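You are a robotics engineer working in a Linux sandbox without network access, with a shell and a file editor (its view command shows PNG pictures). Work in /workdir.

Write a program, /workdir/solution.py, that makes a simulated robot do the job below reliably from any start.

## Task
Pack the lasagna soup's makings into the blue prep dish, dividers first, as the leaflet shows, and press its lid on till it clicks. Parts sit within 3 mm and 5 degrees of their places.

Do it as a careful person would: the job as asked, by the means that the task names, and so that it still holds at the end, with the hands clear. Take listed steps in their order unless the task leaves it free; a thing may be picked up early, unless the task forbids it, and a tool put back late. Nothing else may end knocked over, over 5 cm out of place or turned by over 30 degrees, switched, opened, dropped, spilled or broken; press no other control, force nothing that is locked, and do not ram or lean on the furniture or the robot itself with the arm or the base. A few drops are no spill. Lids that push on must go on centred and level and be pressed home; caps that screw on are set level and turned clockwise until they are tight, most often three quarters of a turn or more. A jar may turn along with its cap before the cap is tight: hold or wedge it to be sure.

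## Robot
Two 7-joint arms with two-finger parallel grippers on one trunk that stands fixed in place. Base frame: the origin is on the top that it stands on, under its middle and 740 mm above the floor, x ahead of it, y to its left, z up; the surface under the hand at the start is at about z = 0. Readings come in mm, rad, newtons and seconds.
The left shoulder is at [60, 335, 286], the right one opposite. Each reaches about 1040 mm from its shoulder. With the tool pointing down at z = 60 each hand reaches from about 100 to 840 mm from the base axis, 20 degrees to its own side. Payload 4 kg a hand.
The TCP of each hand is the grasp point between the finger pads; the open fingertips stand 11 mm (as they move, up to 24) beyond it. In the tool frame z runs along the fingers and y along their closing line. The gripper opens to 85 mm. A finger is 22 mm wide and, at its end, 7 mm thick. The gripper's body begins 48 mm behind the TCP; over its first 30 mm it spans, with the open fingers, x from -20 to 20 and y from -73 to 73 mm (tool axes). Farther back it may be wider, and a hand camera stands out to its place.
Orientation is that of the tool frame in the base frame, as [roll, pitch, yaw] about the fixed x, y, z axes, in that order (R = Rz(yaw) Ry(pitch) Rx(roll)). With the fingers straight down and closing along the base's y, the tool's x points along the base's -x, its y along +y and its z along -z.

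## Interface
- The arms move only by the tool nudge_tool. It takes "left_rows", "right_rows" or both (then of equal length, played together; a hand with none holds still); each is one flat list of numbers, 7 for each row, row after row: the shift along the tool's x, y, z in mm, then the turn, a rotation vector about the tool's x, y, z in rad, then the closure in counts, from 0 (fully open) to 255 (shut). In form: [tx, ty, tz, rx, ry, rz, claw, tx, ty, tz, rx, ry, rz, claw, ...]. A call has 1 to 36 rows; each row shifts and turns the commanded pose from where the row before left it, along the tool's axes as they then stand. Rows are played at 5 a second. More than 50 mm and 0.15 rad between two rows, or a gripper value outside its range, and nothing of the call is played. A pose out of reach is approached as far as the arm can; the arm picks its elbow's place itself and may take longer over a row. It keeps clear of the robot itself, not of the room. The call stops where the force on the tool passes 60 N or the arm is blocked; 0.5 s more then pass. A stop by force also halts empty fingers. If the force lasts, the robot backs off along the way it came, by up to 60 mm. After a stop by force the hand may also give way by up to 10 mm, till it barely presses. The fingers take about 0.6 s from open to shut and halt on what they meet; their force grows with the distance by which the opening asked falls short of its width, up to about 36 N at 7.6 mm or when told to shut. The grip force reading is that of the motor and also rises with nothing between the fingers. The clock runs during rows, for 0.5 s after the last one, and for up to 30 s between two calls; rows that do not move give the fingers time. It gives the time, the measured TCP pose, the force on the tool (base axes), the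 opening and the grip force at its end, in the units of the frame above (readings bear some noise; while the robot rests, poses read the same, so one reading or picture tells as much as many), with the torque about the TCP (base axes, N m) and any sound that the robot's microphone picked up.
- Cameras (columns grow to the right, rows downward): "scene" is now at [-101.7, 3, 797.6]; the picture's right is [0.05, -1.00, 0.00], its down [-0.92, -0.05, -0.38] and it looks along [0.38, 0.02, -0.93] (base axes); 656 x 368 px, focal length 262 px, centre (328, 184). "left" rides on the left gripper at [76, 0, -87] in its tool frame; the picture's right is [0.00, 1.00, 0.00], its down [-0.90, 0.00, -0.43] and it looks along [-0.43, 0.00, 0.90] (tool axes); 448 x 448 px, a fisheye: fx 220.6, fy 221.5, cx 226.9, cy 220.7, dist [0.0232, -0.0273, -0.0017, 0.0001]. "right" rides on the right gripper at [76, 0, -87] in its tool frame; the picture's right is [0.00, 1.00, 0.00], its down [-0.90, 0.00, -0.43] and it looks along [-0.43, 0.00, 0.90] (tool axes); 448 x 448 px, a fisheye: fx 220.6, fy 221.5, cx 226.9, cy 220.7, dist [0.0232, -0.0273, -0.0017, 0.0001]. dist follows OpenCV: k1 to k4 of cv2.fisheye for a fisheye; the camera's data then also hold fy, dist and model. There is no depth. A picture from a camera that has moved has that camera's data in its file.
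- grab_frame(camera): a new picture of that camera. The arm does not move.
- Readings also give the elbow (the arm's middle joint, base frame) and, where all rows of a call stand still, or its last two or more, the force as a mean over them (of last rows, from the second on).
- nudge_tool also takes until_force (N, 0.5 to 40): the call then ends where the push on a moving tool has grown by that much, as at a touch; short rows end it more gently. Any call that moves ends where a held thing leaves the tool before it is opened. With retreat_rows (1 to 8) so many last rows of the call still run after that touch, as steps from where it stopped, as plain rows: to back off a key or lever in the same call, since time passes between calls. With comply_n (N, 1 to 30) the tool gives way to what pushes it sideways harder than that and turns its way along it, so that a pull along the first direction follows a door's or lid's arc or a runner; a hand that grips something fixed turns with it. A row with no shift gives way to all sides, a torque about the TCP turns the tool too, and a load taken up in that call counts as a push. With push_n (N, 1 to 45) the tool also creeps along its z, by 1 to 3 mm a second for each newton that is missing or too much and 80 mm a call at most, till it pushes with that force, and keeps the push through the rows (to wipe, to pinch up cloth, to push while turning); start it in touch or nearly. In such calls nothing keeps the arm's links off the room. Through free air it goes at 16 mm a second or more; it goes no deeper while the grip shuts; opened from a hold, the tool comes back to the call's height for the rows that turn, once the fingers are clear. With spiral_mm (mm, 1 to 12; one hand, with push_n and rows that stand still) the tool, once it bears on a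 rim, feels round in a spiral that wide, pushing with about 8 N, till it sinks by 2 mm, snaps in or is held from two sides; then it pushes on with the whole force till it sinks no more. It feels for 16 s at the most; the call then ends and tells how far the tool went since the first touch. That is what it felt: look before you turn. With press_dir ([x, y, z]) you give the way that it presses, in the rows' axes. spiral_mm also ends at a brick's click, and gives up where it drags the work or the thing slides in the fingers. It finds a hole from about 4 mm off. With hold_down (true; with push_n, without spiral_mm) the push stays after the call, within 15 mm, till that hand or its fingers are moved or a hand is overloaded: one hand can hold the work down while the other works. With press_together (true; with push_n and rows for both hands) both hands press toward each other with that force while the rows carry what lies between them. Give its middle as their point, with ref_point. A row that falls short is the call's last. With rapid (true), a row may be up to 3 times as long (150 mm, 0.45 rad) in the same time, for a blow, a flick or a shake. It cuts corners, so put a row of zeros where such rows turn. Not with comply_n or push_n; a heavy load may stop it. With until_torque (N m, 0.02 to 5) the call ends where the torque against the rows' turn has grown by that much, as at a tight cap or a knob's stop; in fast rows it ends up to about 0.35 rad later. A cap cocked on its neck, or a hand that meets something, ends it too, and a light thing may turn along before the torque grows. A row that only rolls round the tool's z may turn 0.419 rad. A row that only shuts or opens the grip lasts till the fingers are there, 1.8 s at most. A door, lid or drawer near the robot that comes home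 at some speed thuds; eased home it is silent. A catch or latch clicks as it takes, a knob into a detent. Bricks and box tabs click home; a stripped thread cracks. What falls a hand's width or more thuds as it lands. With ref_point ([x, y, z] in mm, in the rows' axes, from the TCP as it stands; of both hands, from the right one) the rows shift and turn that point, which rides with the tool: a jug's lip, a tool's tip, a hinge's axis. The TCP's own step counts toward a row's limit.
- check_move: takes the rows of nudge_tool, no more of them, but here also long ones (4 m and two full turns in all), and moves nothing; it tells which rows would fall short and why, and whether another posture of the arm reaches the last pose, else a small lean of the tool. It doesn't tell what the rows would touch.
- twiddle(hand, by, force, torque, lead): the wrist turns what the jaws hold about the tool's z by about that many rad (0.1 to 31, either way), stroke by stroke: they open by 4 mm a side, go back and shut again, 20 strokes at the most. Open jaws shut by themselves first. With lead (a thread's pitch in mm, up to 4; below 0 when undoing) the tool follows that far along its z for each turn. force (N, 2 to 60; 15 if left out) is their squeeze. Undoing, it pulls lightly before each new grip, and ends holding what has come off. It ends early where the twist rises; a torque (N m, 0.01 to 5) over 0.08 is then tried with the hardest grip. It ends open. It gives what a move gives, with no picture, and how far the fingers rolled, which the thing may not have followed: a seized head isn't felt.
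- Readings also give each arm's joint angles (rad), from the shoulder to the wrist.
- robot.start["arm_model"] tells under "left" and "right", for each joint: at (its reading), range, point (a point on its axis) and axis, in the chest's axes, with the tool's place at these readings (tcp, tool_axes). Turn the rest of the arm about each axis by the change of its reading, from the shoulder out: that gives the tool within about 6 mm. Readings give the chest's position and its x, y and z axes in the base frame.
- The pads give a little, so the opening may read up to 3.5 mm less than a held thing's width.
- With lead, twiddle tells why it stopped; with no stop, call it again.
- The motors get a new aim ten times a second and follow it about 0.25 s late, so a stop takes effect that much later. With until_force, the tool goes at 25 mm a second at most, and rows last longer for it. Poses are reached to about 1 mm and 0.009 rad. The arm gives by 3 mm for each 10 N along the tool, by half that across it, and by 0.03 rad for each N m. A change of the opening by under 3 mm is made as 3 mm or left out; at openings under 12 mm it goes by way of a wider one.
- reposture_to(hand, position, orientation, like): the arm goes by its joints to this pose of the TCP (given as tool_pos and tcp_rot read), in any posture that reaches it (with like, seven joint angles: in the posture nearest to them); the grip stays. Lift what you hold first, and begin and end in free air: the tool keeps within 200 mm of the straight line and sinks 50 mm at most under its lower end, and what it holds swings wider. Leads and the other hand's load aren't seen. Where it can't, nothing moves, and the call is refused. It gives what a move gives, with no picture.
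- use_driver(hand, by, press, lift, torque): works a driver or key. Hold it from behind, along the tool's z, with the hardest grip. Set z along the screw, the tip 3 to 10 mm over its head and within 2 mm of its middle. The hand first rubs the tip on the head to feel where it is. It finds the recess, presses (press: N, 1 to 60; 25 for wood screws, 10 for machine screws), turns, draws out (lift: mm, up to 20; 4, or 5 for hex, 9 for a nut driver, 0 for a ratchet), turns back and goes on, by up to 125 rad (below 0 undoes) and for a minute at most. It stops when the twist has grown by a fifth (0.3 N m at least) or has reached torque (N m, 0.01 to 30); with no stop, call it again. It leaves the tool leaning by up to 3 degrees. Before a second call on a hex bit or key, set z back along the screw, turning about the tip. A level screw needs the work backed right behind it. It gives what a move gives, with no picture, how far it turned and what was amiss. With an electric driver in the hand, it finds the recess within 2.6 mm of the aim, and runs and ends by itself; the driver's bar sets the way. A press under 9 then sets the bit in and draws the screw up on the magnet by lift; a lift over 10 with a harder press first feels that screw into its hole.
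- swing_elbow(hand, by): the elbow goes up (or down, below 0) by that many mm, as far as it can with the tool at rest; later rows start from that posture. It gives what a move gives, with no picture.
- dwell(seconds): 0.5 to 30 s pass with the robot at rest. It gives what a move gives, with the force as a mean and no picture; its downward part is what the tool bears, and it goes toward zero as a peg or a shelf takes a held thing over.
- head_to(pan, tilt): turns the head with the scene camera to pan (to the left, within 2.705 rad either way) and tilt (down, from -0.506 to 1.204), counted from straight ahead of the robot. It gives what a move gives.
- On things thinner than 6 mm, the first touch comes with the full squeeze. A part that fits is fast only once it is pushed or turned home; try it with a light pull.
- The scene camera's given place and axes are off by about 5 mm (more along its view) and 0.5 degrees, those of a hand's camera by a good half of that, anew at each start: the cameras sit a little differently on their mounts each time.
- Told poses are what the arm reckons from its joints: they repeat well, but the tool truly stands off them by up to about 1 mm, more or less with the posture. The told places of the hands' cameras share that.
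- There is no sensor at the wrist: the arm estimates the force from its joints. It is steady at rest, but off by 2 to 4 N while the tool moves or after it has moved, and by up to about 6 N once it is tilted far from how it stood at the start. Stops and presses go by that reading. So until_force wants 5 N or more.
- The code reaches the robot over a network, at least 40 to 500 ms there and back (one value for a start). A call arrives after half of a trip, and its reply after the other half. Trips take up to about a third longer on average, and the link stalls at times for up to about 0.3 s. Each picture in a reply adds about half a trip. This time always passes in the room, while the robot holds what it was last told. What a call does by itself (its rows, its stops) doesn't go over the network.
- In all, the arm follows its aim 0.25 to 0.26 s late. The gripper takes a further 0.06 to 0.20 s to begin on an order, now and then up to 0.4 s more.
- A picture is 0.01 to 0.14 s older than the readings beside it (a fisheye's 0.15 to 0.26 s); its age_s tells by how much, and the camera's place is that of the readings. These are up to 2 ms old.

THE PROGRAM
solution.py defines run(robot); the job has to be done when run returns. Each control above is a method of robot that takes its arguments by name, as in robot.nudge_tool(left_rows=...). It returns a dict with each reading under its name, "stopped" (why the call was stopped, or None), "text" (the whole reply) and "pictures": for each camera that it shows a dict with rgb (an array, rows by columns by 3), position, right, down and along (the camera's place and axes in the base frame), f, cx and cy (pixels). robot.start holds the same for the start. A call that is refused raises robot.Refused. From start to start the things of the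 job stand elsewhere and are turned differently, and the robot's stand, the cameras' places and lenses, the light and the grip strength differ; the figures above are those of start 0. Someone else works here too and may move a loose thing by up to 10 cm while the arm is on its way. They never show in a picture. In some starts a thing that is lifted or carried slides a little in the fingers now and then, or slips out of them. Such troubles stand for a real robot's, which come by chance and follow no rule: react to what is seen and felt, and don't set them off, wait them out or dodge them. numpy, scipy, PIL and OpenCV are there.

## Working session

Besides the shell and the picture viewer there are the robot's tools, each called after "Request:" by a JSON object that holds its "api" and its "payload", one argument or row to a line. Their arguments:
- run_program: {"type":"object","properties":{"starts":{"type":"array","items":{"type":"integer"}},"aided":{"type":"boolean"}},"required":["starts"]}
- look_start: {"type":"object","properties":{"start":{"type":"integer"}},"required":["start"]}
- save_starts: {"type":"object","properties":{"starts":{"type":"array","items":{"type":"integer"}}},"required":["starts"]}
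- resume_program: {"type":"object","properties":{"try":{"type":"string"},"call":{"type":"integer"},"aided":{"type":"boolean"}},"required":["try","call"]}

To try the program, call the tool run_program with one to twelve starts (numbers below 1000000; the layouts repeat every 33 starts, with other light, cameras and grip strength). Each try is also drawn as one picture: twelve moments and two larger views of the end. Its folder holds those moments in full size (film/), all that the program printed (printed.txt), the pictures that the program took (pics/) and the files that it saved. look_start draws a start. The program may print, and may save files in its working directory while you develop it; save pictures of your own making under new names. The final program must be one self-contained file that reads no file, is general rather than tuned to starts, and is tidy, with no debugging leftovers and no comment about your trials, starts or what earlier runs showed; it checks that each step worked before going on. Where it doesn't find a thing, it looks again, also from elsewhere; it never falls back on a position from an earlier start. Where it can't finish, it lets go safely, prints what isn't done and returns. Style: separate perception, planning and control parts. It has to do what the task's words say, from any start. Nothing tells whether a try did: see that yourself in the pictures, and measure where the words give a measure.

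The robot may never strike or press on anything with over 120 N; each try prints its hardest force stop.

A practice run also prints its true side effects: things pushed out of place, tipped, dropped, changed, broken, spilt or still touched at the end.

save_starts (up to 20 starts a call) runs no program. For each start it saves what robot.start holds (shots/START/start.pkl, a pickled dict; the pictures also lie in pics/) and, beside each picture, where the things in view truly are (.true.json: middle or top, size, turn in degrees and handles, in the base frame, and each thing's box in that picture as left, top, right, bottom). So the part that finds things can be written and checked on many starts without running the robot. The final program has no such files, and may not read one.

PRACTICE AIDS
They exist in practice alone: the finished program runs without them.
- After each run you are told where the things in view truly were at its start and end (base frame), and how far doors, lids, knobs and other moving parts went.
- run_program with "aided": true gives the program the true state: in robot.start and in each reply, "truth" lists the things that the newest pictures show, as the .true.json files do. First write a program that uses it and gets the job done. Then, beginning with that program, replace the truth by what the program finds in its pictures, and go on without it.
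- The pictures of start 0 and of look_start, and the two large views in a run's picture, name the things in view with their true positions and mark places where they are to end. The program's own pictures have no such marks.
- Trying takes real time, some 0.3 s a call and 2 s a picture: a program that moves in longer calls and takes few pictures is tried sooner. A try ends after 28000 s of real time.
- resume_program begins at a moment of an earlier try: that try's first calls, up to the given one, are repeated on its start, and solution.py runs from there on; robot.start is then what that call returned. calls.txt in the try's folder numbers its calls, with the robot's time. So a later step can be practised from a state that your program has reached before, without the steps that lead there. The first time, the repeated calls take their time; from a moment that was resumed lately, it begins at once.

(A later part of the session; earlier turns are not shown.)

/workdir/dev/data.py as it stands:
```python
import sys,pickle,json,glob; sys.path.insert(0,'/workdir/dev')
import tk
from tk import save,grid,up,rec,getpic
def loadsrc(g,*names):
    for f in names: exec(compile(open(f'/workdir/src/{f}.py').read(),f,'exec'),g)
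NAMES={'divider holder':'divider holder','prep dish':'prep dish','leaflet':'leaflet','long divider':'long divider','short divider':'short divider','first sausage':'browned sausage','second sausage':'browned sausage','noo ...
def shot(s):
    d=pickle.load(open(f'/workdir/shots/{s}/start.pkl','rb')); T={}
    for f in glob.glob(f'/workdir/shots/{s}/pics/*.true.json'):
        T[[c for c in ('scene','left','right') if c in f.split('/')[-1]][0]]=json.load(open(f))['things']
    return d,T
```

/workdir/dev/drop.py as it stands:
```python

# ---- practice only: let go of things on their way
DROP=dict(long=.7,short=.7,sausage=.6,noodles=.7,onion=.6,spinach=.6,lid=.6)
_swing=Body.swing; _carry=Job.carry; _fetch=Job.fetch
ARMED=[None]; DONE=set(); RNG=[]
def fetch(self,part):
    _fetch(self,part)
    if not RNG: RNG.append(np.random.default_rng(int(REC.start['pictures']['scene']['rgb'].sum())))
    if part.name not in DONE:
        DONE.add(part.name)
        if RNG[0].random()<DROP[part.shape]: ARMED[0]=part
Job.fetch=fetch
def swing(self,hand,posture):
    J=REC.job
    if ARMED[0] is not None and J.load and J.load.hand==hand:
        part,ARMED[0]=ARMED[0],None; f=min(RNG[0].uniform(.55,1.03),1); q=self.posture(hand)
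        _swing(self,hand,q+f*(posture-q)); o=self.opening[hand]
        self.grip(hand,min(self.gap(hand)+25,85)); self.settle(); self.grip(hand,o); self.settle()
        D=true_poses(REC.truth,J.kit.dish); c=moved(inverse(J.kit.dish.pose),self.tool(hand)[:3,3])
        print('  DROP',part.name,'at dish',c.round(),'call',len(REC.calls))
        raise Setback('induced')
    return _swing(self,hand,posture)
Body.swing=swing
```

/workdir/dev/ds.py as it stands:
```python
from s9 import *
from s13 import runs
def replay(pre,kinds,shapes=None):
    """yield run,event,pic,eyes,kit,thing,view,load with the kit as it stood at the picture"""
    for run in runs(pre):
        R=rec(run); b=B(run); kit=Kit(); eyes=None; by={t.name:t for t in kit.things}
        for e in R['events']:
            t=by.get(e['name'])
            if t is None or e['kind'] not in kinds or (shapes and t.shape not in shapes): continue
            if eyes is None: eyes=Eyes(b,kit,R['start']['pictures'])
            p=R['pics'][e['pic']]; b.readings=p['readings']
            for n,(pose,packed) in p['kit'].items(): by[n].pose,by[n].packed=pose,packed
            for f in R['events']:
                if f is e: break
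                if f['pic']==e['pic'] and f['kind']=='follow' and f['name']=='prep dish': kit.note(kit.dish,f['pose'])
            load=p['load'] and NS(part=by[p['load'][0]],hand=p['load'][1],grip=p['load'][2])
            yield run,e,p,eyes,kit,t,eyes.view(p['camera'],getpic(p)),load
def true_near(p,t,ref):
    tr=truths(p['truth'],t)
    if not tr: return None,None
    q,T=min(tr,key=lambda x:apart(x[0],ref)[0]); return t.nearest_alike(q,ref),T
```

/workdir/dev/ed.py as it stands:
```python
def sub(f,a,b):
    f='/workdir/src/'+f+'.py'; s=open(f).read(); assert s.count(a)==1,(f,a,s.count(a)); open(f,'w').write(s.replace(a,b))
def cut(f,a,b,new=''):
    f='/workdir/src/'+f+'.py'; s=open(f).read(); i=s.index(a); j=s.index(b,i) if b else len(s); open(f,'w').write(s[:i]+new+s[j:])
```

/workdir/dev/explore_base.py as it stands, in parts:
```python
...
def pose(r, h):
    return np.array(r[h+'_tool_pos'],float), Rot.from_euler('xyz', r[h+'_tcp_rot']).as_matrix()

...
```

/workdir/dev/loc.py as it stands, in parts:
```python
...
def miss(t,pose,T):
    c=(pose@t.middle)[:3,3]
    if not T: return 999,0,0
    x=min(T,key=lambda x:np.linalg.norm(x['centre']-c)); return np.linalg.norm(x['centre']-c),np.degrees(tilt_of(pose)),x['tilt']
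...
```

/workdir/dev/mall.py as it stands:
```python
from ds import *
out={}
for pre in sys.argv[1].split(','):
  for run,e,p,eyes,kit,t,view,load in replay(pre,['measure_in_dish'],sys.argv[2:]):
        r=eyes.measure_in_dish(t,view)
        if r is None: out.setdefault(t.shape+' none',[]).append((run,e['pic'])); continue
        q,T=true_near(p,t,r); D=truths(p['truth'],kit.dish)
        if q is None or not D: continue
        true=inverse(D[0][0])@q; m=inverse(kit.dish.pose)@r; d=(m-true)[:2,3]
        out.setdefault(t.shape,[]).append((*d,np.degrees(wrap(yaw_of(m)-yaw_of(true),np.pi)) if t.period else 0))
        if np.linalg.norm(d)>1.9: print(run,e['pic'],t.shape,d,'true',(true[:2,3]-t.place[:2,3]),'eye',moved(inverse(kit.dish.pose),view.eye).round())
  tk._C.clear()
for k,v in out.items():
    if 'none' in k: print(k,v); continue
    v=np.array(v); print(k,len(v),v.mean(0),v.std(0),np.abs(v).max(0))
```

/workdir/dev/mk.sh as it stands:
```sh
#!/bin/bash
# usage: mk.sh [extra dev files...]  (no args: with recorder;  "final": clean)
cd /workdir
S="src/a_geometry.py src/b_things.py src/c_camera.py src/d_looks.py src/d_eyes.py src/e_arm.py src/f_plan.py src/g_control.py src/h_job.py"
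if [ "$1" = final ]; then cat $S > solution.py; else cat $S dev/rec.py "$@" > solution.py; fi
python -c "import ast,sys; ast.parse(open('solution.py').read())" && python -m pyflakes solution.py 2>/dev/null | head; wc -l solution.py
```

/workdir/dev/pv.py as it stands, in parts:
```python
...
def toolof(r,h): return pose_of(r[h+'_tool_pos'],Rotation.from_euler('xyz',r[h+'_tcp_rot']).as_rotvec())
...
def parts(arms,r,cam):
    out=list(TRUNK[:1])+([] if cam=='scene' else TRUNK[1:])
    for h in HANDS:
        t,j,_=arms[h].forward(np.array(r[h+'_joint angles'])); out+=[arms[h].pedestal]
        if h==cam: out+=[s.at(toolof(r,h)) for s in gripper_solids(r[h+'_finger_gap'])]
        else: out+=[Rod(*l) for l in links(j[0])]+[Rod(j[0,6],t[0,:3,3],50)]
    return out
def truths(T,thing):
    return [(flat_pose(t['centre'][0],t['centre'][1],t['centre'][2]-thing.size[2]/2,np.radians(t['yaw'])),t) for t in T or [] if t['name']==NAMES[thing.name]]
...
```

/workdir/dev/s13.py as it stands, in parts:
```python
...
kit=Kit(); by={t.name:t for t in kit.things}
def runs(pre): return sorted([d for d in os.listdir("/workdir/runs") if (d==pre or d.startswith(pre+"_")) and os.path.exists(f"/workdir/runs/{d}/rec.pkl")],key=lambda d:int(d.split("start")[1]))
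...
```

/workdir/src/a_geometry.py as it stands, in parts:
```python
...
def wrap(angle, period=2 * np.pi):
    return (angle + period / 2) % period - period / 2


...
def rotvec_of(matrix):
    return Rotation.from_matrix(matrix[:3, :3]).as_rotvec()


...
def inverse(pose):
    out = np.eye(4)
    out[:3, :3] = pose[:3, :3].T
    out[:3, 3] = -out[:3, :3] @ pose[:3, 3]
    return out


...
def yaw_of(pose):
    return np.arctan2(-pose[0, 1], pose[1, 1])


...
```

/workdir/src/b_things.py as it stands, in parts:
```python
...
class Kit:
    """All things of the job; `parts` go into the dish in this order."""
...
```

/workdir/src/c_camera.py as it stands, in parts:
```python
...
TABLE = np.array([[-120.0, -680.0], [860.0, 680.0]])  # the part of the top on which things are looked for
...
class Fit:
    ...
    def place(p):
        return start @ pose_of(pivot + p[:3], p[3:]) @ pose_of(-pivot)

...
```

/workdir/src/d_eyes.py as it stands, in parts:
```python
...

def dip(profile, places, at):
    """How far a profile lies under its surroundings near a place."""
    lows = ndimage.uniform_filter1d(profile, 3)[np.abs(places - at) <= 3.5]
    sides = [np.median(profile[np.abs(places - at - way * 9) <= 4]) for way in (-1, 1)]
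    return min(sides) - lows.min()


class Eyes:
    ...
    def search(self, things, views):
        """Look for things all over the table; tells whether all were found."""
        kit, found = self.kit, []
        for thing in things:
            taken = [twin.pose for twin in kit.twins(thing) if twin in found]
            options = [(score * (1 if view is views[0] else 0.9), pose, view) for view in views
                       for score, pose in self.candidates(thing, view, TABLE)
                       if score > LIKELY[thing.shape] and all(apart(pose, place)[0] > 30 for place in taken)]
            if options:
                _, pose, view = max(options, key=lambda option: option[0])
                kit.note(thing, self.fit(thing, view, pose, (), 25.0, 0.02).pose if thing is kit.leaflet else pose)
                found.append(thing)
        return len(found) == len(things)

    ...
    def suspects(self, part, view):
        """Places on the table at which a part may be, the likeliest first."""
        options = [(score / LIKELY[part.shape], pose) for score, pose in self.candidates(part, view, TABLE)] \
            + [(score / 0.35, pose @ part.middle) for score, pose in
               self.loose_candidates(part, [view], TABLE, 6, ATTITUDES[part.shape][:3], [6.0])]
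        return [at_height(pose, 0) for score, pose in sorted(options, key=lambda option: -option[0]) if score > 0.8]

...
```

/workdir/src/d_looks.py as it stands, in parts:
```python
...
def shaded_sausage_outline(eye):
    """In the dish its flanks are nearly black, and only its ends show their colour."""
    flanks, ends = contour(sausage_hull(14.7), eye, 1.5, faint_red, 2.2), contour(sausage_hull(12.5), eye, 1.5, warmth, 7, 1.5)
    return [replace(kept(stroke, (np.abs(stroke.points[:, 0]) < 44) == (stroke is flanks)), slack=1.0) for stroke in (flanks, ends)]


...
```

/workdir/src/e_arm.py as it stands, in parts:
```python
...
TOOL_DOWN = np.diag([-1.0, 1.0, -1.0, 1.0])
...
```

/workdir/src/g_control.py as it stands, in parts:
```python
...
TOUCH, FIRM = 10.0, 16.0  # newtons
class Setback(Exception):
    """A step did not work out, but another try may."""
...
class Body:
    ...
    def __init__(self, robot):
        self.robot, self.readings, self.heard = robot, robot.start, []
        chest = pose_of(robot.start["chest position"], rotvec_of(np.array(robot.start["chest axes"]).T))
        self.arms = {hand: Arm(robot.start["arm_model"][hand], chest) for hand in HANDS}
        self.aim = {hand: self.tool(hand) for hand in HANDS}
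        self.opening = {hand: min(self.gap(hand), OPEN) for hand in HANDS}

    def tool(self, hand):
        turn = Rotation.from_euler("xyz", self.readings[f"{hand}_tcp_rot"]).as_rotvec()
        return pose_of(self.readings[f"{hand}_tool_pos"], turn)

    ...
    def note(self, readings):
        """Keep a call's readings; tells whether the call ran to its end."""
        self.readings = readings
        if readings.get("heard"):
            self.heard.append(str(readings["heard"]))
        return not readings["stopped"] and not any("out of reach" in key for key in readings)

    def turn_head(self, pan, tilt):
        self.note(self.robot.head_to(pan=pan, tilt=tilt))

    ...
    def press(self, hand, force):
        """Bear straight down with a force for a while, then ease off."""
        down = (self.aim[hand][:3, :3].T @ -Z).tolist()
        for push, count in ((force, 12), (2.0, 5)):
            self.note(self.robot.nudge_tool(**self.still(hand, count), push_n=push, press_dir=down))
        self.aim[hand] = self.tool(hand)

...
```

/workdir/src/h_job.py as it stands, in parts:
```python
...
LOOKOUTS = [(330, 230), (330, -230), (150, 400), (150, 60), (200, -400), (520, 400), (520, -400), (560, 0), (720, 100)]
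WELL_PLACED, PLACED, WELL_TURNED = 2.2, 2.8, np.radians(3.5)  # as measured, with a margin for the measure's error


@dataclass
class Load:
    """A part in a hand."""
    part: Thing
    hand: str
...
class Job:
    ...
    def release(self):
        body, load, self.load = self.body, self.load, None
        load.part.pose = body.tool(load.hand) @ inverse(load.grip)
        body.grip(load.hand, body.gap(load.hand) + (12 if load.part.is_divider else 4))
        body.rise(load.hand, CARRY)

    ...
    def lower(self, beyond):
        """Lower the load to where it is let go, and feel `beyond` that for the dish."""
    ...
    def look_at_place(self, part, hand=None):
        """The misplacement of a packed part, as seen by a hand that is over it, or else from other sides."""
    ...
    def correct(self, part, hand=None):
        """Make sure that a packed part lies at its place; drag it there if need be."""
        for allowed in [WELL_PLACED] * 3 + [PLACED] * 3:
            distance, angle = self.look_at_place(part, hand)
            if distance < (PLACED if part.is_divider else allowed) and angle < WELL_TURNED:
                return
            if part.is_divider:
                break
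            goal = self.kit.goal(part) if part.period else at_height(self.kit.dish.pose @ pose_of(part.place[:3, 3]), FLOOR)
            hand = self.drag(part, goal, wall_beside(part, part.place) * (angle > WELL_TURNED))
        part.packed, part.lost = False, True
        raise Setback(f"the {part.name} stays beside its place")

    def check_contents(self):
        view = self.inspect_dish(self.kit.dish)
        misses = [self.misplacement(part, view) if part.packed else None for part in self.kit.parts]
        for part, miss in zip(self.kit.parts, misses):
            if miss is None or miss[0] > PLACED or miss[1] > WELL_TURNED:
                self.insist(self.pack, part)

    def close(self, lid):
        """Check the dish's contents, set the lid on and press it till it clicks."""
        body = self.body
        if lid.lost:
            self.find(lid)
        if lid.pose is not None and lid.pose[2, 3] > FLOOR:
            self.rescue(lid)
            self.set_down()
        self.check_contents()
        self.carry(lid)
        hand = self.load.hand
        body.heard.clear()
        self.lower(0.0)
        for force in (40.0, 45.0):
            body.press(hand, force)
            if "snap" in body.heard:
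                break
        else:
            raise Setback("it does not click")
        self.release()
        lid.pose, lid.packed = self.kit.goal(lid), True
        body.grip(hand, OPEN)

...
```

View /workdir/view/a.png

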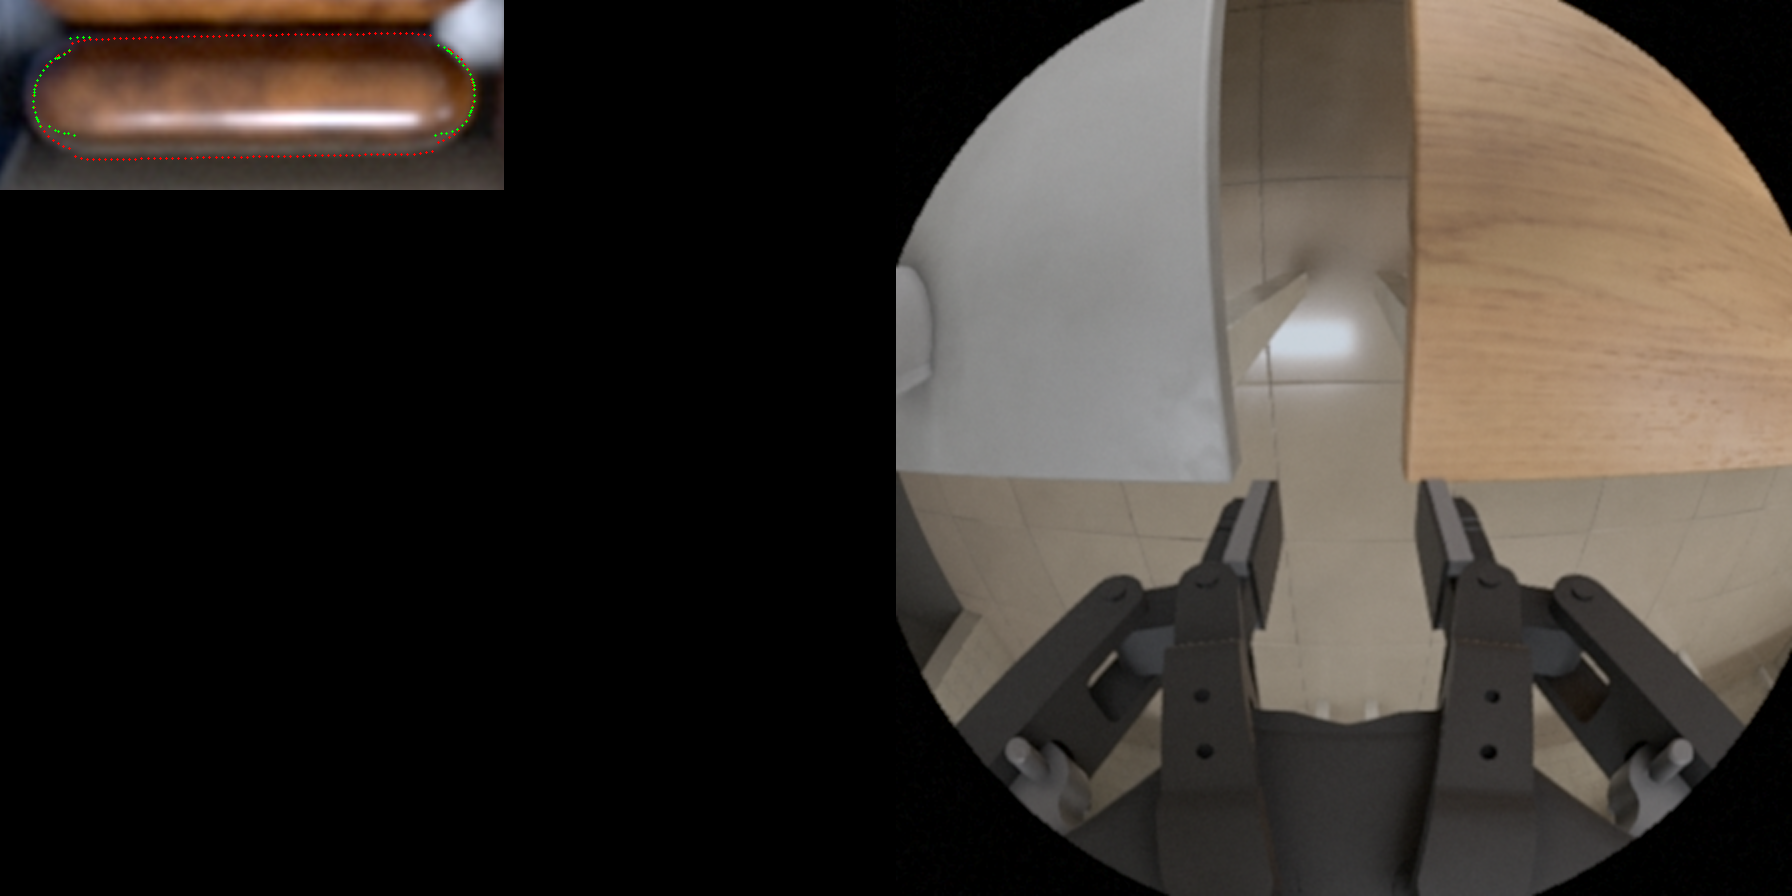

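```bash
cd /workdir/dev; sed -n 1,30p ../src/c_camera.py | head -5; grep -n "^TABLE" ../src/*.py; sed -n '/    def tint/,/^class Stroke/p' ../src/c_camera.py; python - <<'EOF'
from data import *
import os,numpy as np
P={}
for s in os.listdir('/workdir/shots'):
    try: d,T=shot(s)
    except Exception: continue
    for v in T.values():
        for t in v: P.setdefault(t['name'],[]).append(t['centre'][:2])
for k,v in P.items():
    v=np.array(v); print(k,len(v),v.min(0),v.max(0),'r',np.linalg.norm(v,axis=1).min().round(),np.linalg.norm(v,axis=1).max().round())
print(sorted(map(int,os.listdir('/workdir/shots'))))
EOF
```

```text
# ======================================================================================================
# Perception: pictures and their tints
# ======================================================================================================

../src/c_camera.py:7:TABLE = np.array([[-120.0, -680.0], [860.0, 680.0]])  # the part of the top on which things are looked for
    def tint(self, name):
        """For each pixel, from 0 to 1, how much it looks like the named stuff."""
        if name not in self.tints:
            self.tints[name] = TINTS[name](self).astype(np.float32)
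        return self.tints[name]

    @cached_property
    def tone(self):
        """Hue (degrees), saturation, and brightness against the table."""
        smooth = cv2.GaussianBlur(self.rgb, (0, 0), 0.6)
        red, yellow = redness(smooth), yellowness(smooth)
        return np.degrees(np.arctan2(yellow, red)), np.hypot(red, yellow), brightness(smooth) - np.log(134)

    def morphed(self, image, operation, size):
        return cv2.morphologyEx(image, operation, np.ones((max(self.pixels(size), 3),) * 2, np.uint8))

    def coloured(self, hue, width, dull, vivid):
        return ramp(np.abs(wrap(self.tone[0] - hue, 360)), 1.6 * width, width) * ramp(self.tone[1], dull, vivid)

    def pale(self, size, faint, clear):
        """Colourless patches, narrower than `size`, that are lighter than what lies around them."""
        light = np.log(cv2.GaussianBlur(self.rgb, (0, 0), 0.6).min(-1) + 6)
        return ramp(self.morphed(light, cv2.MORPH_TOPHAT, size), faint, clear) * ramp(self.tone[1], 0.4, 0.25) * ramp(self.tone[2], -0.7, -0.3)


TINTS = {
    "blue": lambda view: view.coloured(-133, 25, 0.08, 0.22),
    "orange": lambda view: view.coloured(48, 14, 0.45, 0.65),
    "stripe": lambda view: np.maximum(view.tint("orange"), view.coloured(46, 16, 0.2, 0.35) * ramp(
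        view.morphed(redness(cv2.blur(view.rgb, (3, 3))), cv2.MORPH_TOPHAT, 16), 0.04, 0.12)),
    "wood": lambda view: view.coloured(52, 18, 0.15, 0.28),
    "brown": lambda view: view.morphed(view.coloured(38, 20, 0.15, 0.35) * ramp(view.tone[2], 0.15, -0.1), cv2.MORPH_CLOSE, 8),
    "yellow": lambda view: view.coloured(72, 10, 0.25, 0.45),
    "red": lambda view: view.coloured(2, 16, 0.3, 0.55),
    "straw": lambda view: view.coloured(84, 22, 0.06, 0.16),
    "green": lambda view: view.coloured(133, 22, 0.1, 0.3),
    "ice": lambda view: view.coloured(-155, 35, 0.03, 0.08) * ramp(view.tone[1], 0.35, 0.22) * ramp(view.tone[2], -0.5, -0.1),
    "line": lambda view: view.pale(16, 0.03, 0.18),
    "white": lambda view: view.pale(90, 0.08, 0.25) * ramp(view.tone[2], -0.05, 0.15),
    "pale straw": lambda view: np.maximum(view.tint("white"), view.tint("straw")),
    "paper": lambda view: ramp(view.tone[1], 0.16, 0.08) * ramp(view.tone[2], -0.15, 0.2),
    "print": lambda view: ramp(view.morphed(view.tone[2], cv2.MORPH_BLACKHAT, 150), 0.15, 0.45)}

# ======================================================================================================
# Perception: matching patterns of tints
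# ======================================================================================================

UNSEEN = 0.3  # what a probe reads where the picture tells nothing


def reading(view, tint, blur, hidden):
    """A tint, smoothed over `blur` mm, and neutral where the robot or a hidden patch is."""
    image, side = view.tint(tint), view.pixels(blur)
    if tint == "line":
        image = cv2.dilate(image, np.ones((side, side), np.uint8))
    shown = cv2.resize((view.usable & ~hidden).astype(np.float32), None, fx=3, fy=3)
    shown = cv2.copyMakeBorder(shown, 0, 3, 0, 3, cv2.BORDER_CONSTANT)[:image.shape[0], :image.shape[1]]
    return UNSEEN + (cv2.blur(image, (side, side)) - UNSEEN) * shown


def scan(views, pattern, turns, area, step, hidden, count=4):
    """Slide a pattern, as (tint, points, weight) groups, over an area of the table in each of the turns (poses).

    `hidden` masks a part of each view. Gives the best few (score, pose) that lie apart from each other.
    """
    pad = int(max(np.linalg.norm(points, axis=1).max() for _, points, _ in pattern) / step) + 2
    xs, ys = (np.arange(low - pad * step, high + pad * step, step) for low, high in area.T)
    plane = np.dstack(np.meshgrid(xs, ys, 0.0, indexing="ij"))
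    rows, columns = len(xs) - 2 * pad, len(ys) - 2 * pad
    images = cache(lambda tint: [reading(view, tint, step, mask) for view, mask in zip(views, hidden)])
    places = cache(lambda z: [view.project(plane + Z * z).astype(np.float32) for view in views])
    layer = cache(lambda tint, z: np.mean([sample(image, uv, UNSEEN) for image, uv in zip(images(tint), places(z))], 0))

    best, which = np.full((rows, columns), -9, np.float32), np.zeros((rows, columns), int)
    for k, turn in enumerate(turns):
        score = np.zeros((rows, columns), np.float32)
        for tint, points, weight in pattern:
            total = np.zeros((rows, columns), np.float32)
            for x, y, z in np.rint(moved(turn, points) / step).astype(int):
                total += layer(tint, z * step)[pad + x:pad + x + rows, pad + y:pad + y + columns]
            score += total * (weight / len(points))
        which[score > best] = k
        best = np.maximum(best, score)
    peaks = np.argwhere(best == ndimage.maximum_filter(best, int(24 / step) | 1))
    peaks = peaks[np.argsort(-best[tuple(peaks.T)])[:count]]
    return [(float(best[i, k]), shifted(turns[which[i, k]], plane[pad + i, pad + k])) for i, k in peaks]


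# ======================================================================================================
# Perception: fitting outlines to edges
# ======================================================================================================


def resample(line, spacing, closed=True):
    """Evenly spaced points along a polyline, and its direction at each."""
    nodes = np.vstack([line, line[:1]]) if closed else np.asarray(line, float)
    steps = np.diff(nodes, axis=0)
    ends = np.concatenate([[0], np.cumsum(np.linalg.norm(steps, axis=1))])
    count = max(int(ends[-1] / spacing), 1)
    s = (np.arange(count) + 0.5) * ends[-1] / count
    k = np.clip(np.searchsorted(ends, s) - 1, 0, len(steps) - 1)
    return nodes[k] + unit(steps[k]) * (s - ends[k])[:, None], unit(steps[k])


def silhouette(points, eye):
    """The outline of a convex body, counter-clockwise as the eye sees it."""
    rays = unit(points - eye)
    back = -unit(rays.mean(0))
    right = unit(np.cross(np.eye(3)[np.abs(back).argmin()], back))
    flat = rays @ np.column_stack([right, np.cross(back, right)]) / np.maximum(-rays @ back, 0.05)[:, None]
    return points[ConvexHull(flat).vertices]


@dataclass
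class Stroke:
prep dish 99 [ 147. -131.] [522. 200.] r 165.0 522.0
long divider 99 [ 166. -407.] [349. 168.] r 203.0 536.0
short divider 99 [ 118. -401.] [301. 215.] r 155.0 501.0
browned sausage 198 [315. -51.] [778. 480.] r 398.0 778.0
lasagna noodle bundle 99 [ -1. -71.] [763. 503.] r 169.0 795.0
onion tub 99 [  80. -144.] [625. 433.] r 176.0 650.0
spinach tub 99 [ 101. -161.] [504. 374.] r 103.0 555.0
dish lid 99 [ 232. -531.] [613. -15.] r 232.0 747.0
leaflet 99 [ 603. -291.] [711. 153.] r 610.0 724.0
divider holder 99 [ 142. -404.] [325. 192.] r 179.0 518.0
oblong plate 96 [340. 213.] [548. 467.] r 421.0 674.0
[0, 1, 2, 3, 4, 5, 6, 7, 8, 9, 10, 11, 12, 13, 14, 15, 16, 17, 18, 19, 20, 21, 22, 23, 24, 25, 26, 27, 28, 29, 30, 31, 32]
```

```bash
cd /workdir/dev; python - <<'EOF'
from ed import *
sub('d_eyes','''            options = [(score * (1 if view is views[0] else 0.9), pose, view) for view in views
''','''            options = [(score * (1 if view is views[0] else 0.9) - remoteness(pose), pose, view) for view in views
''')
sub('d_eyes','''def dip(profile''','''def remoteness(pose):
    """How unlikely it is that a thing of the job stands so far out, where other furniture may begin."""
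    return max(np.linalg.norm(pose[:2, 3] - TABLE.mean(0)) - 580, 0) / 500


def dip(profile''')
sub('d_eyes','''for score, pose in sorted(options, key=lambda option: -option[0]) if score > 0.8]''','''for score, pose in sorted(options, key=lambda option: remoteness(option[1]) - option[0]) if score > 0.8]''')
sub('d_looks','faint_red, 2.2)','faint_red, 1.4)')
sub('g_control','''        """Bear straight down with a force for a while, then ease off."""''','''        """Bear straight down with a force for a while, then ease off, though not so far that the hand pulls."""''')
sub('g_control','((force, 12), (2.0, 5))','((force, 12), (FIRM, 5))')
sub('g_control','''        if readings.get("heard"):
            self.heard.append(str(readings["heard"]))
''','''        self.heard += str(readings.get("heard") or "")
''')
sub('g_control','robot, robot.start, []','robot, robot.start, ""')
sub('g_control','''    def turn_head(''','''    def snapped(self):
        """Whether something was heard to snap home, and not to pop out after that."""
        return self.heard.rfind("snap") > self.heard.rfind("pop")

    def turn_head(''')
cut('h_job','        body.heard.clear()','        lid.pose, lid.packed = self','''        body.heard = ""
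        self.lower(0.0)
        for force in (40.0, 45.0, 45.0):
            if not body.snapped():
                body.press(hand, force)
        self.release()
        if not body.snapped():
            raise Setback("it does not click")
''')
sub('h_job','''WELL_PLACED, PLACED, WELL_TURNED = 2.2, 2.8, np.radians(3.5)  # as measured, with a margin for the measure's error
''','''WELL_PLACED, PLACED, WELL_TURNED = 2.2, 2.8, np.radians(3.5)  # as measured, with a margin for the measure's error
IN_GROOVES = 4.5  # a divider that seems this near to its place is held there by its grooves


def good_enough(part, miss, allowed):
    return miss is not None and miss[0] < (IN_GROOVES if part.is_divider else allowed) and miss[1] < WELL_TURNED
''')
sub('h_job','''            distance, angle = self.look_at_place(part, hand)
            if distance < (PLACED if part.is_divider else allowed) and angle < WELL_TURNED:
''','''            miss = self.look_at_place(part, hand)
            if good_enough(part, miss, allowed):
''')
sub('h_job','(angle > WELL_TURNED))','(miss[1] > WELL_TURNED))')
sub('h_job','if miss is None or miss[0] > PLACED or miss[1] > WELL_TURNED:','if not good_enough(part, miss, PLACED):')
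EOF
python mall.py 038,039,040,041,042,043,044 sausage; cat drags.py; python drags.py 044
```

```text
044_start56 19 sausage [-1.5  -1.32] true [ 2.17 -0.37] eye [ 51.  54. 214.]
sausage 207 [-0.01 -0.04  0.02] [0.57 0.56 0.51] [1.89 1.48 1.36]
from ds import *
import re
np.set_printoptions(precision=1,suppress=True,linewidth=170)
for run in [r for pre in sys.argv[1:] for r in runs(pre)]:
    R=rec(run); txt=open(f'/workdir/runs/{run}/printed.txt').read(); kit=Kit(); by={t.name:t for t in kit.things}
    for m in re.finditer(r'> drag (.*?) by \[(.*?)\] yaw (\S+) wall (\S+) call (\d+)',txt):
        t=by[m[1]]; c=int(m[5])
        def tru(i):
            T=R['calls'][i][2].get('truth'); D=truths(T,kit.dish)[0][0]
            return min(((inverse(D@t.place)@q)[:2,3] for q,_ in truths(T,t)),key=np.linalg.norm)
        ev=[e for e in R['events'] if e['kind']=='measure_in_dish' and e['name']==t.name and R['pics'][e['pic']]['call']>c]
        e=ev[0]; c2=R['pics'][e['pic']]['call']
        dish=[f for f in R['events'] if f['pic']==e['pic'] and f['kind']=='follow'][-1]['pose']
        after=None if e['result'] is None else (inverse(dish@t.place)@e['result'])[:2,3]
        seg=[r for n,kw,r in R['calls'][c:c2]]
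        h=[kw['hand'] for n,kw,r in R['calls'][c:c2] if n=='reposture_to'] or ['left']
        fz=max(max(r.get(k+'_contact_force',[0,0,0])[2] for k in('left','right')) for r in seg)
        print(run,t.shape,'meas',m[2],'true',tru(c-1),'-> true',tru(c2-1),'meas',after,'fz',fz)
044_start49 sausage meas 4.3 0.6 true [3.6 0.3] -> true [ 0.7 -0.4] meas [0.5 1.6] fz 8.9
044_start49 noodles meas -2.   1.7 true [-1.3  1.4] -> true [-0.6 -1.5] meas [-1.2 -1.9] fz 10.3
044_start49 noodles meas -1.2 -1.9 true [-0.6 -1.5] -> true [0.9 0.9] meas [-0.4 -0. ] fz 7.1
044_start50 sausage meas 2.4 0.5 true [2.5 0.5] -> true [-0.5  0.7] meas [-0.4  2.3] fz 8.3
044_start50 sausage meas -0.4  2.3 true [-0.5  0.7] -> true [ 0.4 -1.3] meas [ 0.3 -1. ] fz 8.0
044_start55 sausage meas 0.4 4.5 true [0.7 1.1] -> true [ 1.9 -2.9] meas [ 1.6 -1.4] fz 7.3
044_start55 sausage meas  1.6 -1.4 true [ 1.9 -2.9] -> true [-0.2  0. ] meas [-0.7  1.8] fz 11.1
044_start56 sausage meas  0.8 -4.2 true [ 2.2 -0.4] -> true [0.9 3.6] meas [0.1 0.7] fz 7.6
044_start58 sausage meas 4.4 0.9 true [3.8 0.1] -> true [ 0.7 -0.7] meas [ 0.3 -1.2] fz 7.4
```

```bash
cd /workdir/dev; cat > land.py <<'EOF'
from ds import *
out={}
for pre in sys.argv[1].split(','):
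  for run in runs(pre):
    R=rec(run); kit=Kit(); by={t.name:t for t in kit.things}
    for t in kit.parts[2:]:
        ev=[e for e in R['events'] if e['name']==t.name]
        for a,b in zip(ev,ev[1:]):
            if a['kind']=='measure_grip' and b['kind']=='measure_in_dish' and a['result'] is not None:
                p,p2=R['pics'][a['pic']],R['pics'][b['pic']]
                if not p2['truth']: continue
                D=truths(p2['truth'],kit.dish)[0][0]; tool=toolof(p['readings'],p['camera']); est=tool@inverse(a['result'])
                way=np.sign((inverse(D)@est)[0,0]) if t.period else 0
                q,T=true_near(p2,t,D@t.place); m=inverse(D)@q; d=m[:2,3]-t.place[:2,3]
                out.setdefault((t.name,way),[]).append((*d,np.degrees(wrap(yaw_of(m),np.pi)) if t.period else 0))
                if np.linalg.norm(d)>2.4: print(run,t.name,way,d,'grip',a['result'][:3,3],np.degrees(rotvec_of(a['result']@TOOL_DOWN))[1].round())
  tk._C.clear()
for k,v in sorted(out.items()):
    v=np.array(v); print(k,len(v),'med',np.median(v,0),'sd',v.std(0),'>2.2: %.2f'%(np.linalg.norm(v[:,:2],axis=1)>2.2).mean())
EOF
python land.py 038,039,040,041,042,043,044
```

```text
038_start10 noodle bundle 1.0 [ 3.07 -2.41] grip [20.59 -0.97 37.18] -0.0
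038_start28 second sausage 1.0 [-0.41 -2.44] grip [ 0.72 -0.4  41.44] 0.0
038_start28 noodle bundle -1.0 [ 0.19 -2.44] grip [ 7.2   1.08 36.  ] 17.0
039_start9 noodle bundle -1.0 [3.99 0.53] grip [-21.83  -0.24  39.96] 1.0
039_start29 second sausage -1.0 [3.44 1.15] grip [ 1.62 -0.02 45.73] 4.0
039_start31 noodle bundle 1.0 [2.11 1.64] grip [-20.05   1.35  37.2 ] -0.0
043_start44 second sausage 1.0 [-4.05  0.11] grip [ 2.06  0.16 47.45] 6.0
043_start44 onion tub 0 [-1.3   2.03] grip [ 0.05  0.12 51.43] -1.0
044_start49 second sausage -1.0 [3.57 0.34] grip [ 2.42  0.07 46.77] 4.0
044_start50 second sausage -1.0 [2.49 0.53] grip [ 1.7   0.19 45.28] 3.0
044_start53 noodle bundle -1.0 [-1.38  2.13] grip [ 0.16 -1.16 37.2 ] 0.0
044_start58 second sausage -1.0 [3.79 0.07] grip [ 1.54 -0.06 43.55] 4.0
('first sausage', np.float64(-1.0)) 22 med [0.46 0.31 0.  ] sd [0.88 0.52 0.29] >2.2: 0.05
('first sausage', np.float64(1.0)) 18 med [0.13 0.4  0.  ] sd [0.77 0.47 0.58] >2.2: 0.00
('noodle bundle', np.float64(-1.0)) 24 med [-0.53  0.4   0.  ] sd [1.23 1.1  0.87] >2.2: 0.17
('noodle bundle', np.float64(1.0)) 14 med [ 0.66 -0.05  0.  ] sd [1.39 0.95 0.7 ] >2.2: 0.14
('onion tub', 0) 36 med [ 0.09 -0.37  0.  ] sd [0.78 0.8  0.  ] >2.2: 0.06
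('second sausage', np.float64(-1.0)) 23 med [ 0.67 -0.11  0.  ] sd [1.25 0.47 0.46] >2.2: 0.17
('second sausage', np.float64(1.0)) 15 med [-0.18 -0.21  0.  ] sd [1.17 0.86 0.72] >2.2: 0.13
('spinach tub', 0) 34 med [-0.13  0.16  0.  ] sd [0.64 0.77 0.  ] >2.2: 0.03
```

```bash
cd /workdir; dev/mk.sh dev/drop.py
```

```text
2287 solution.py
```

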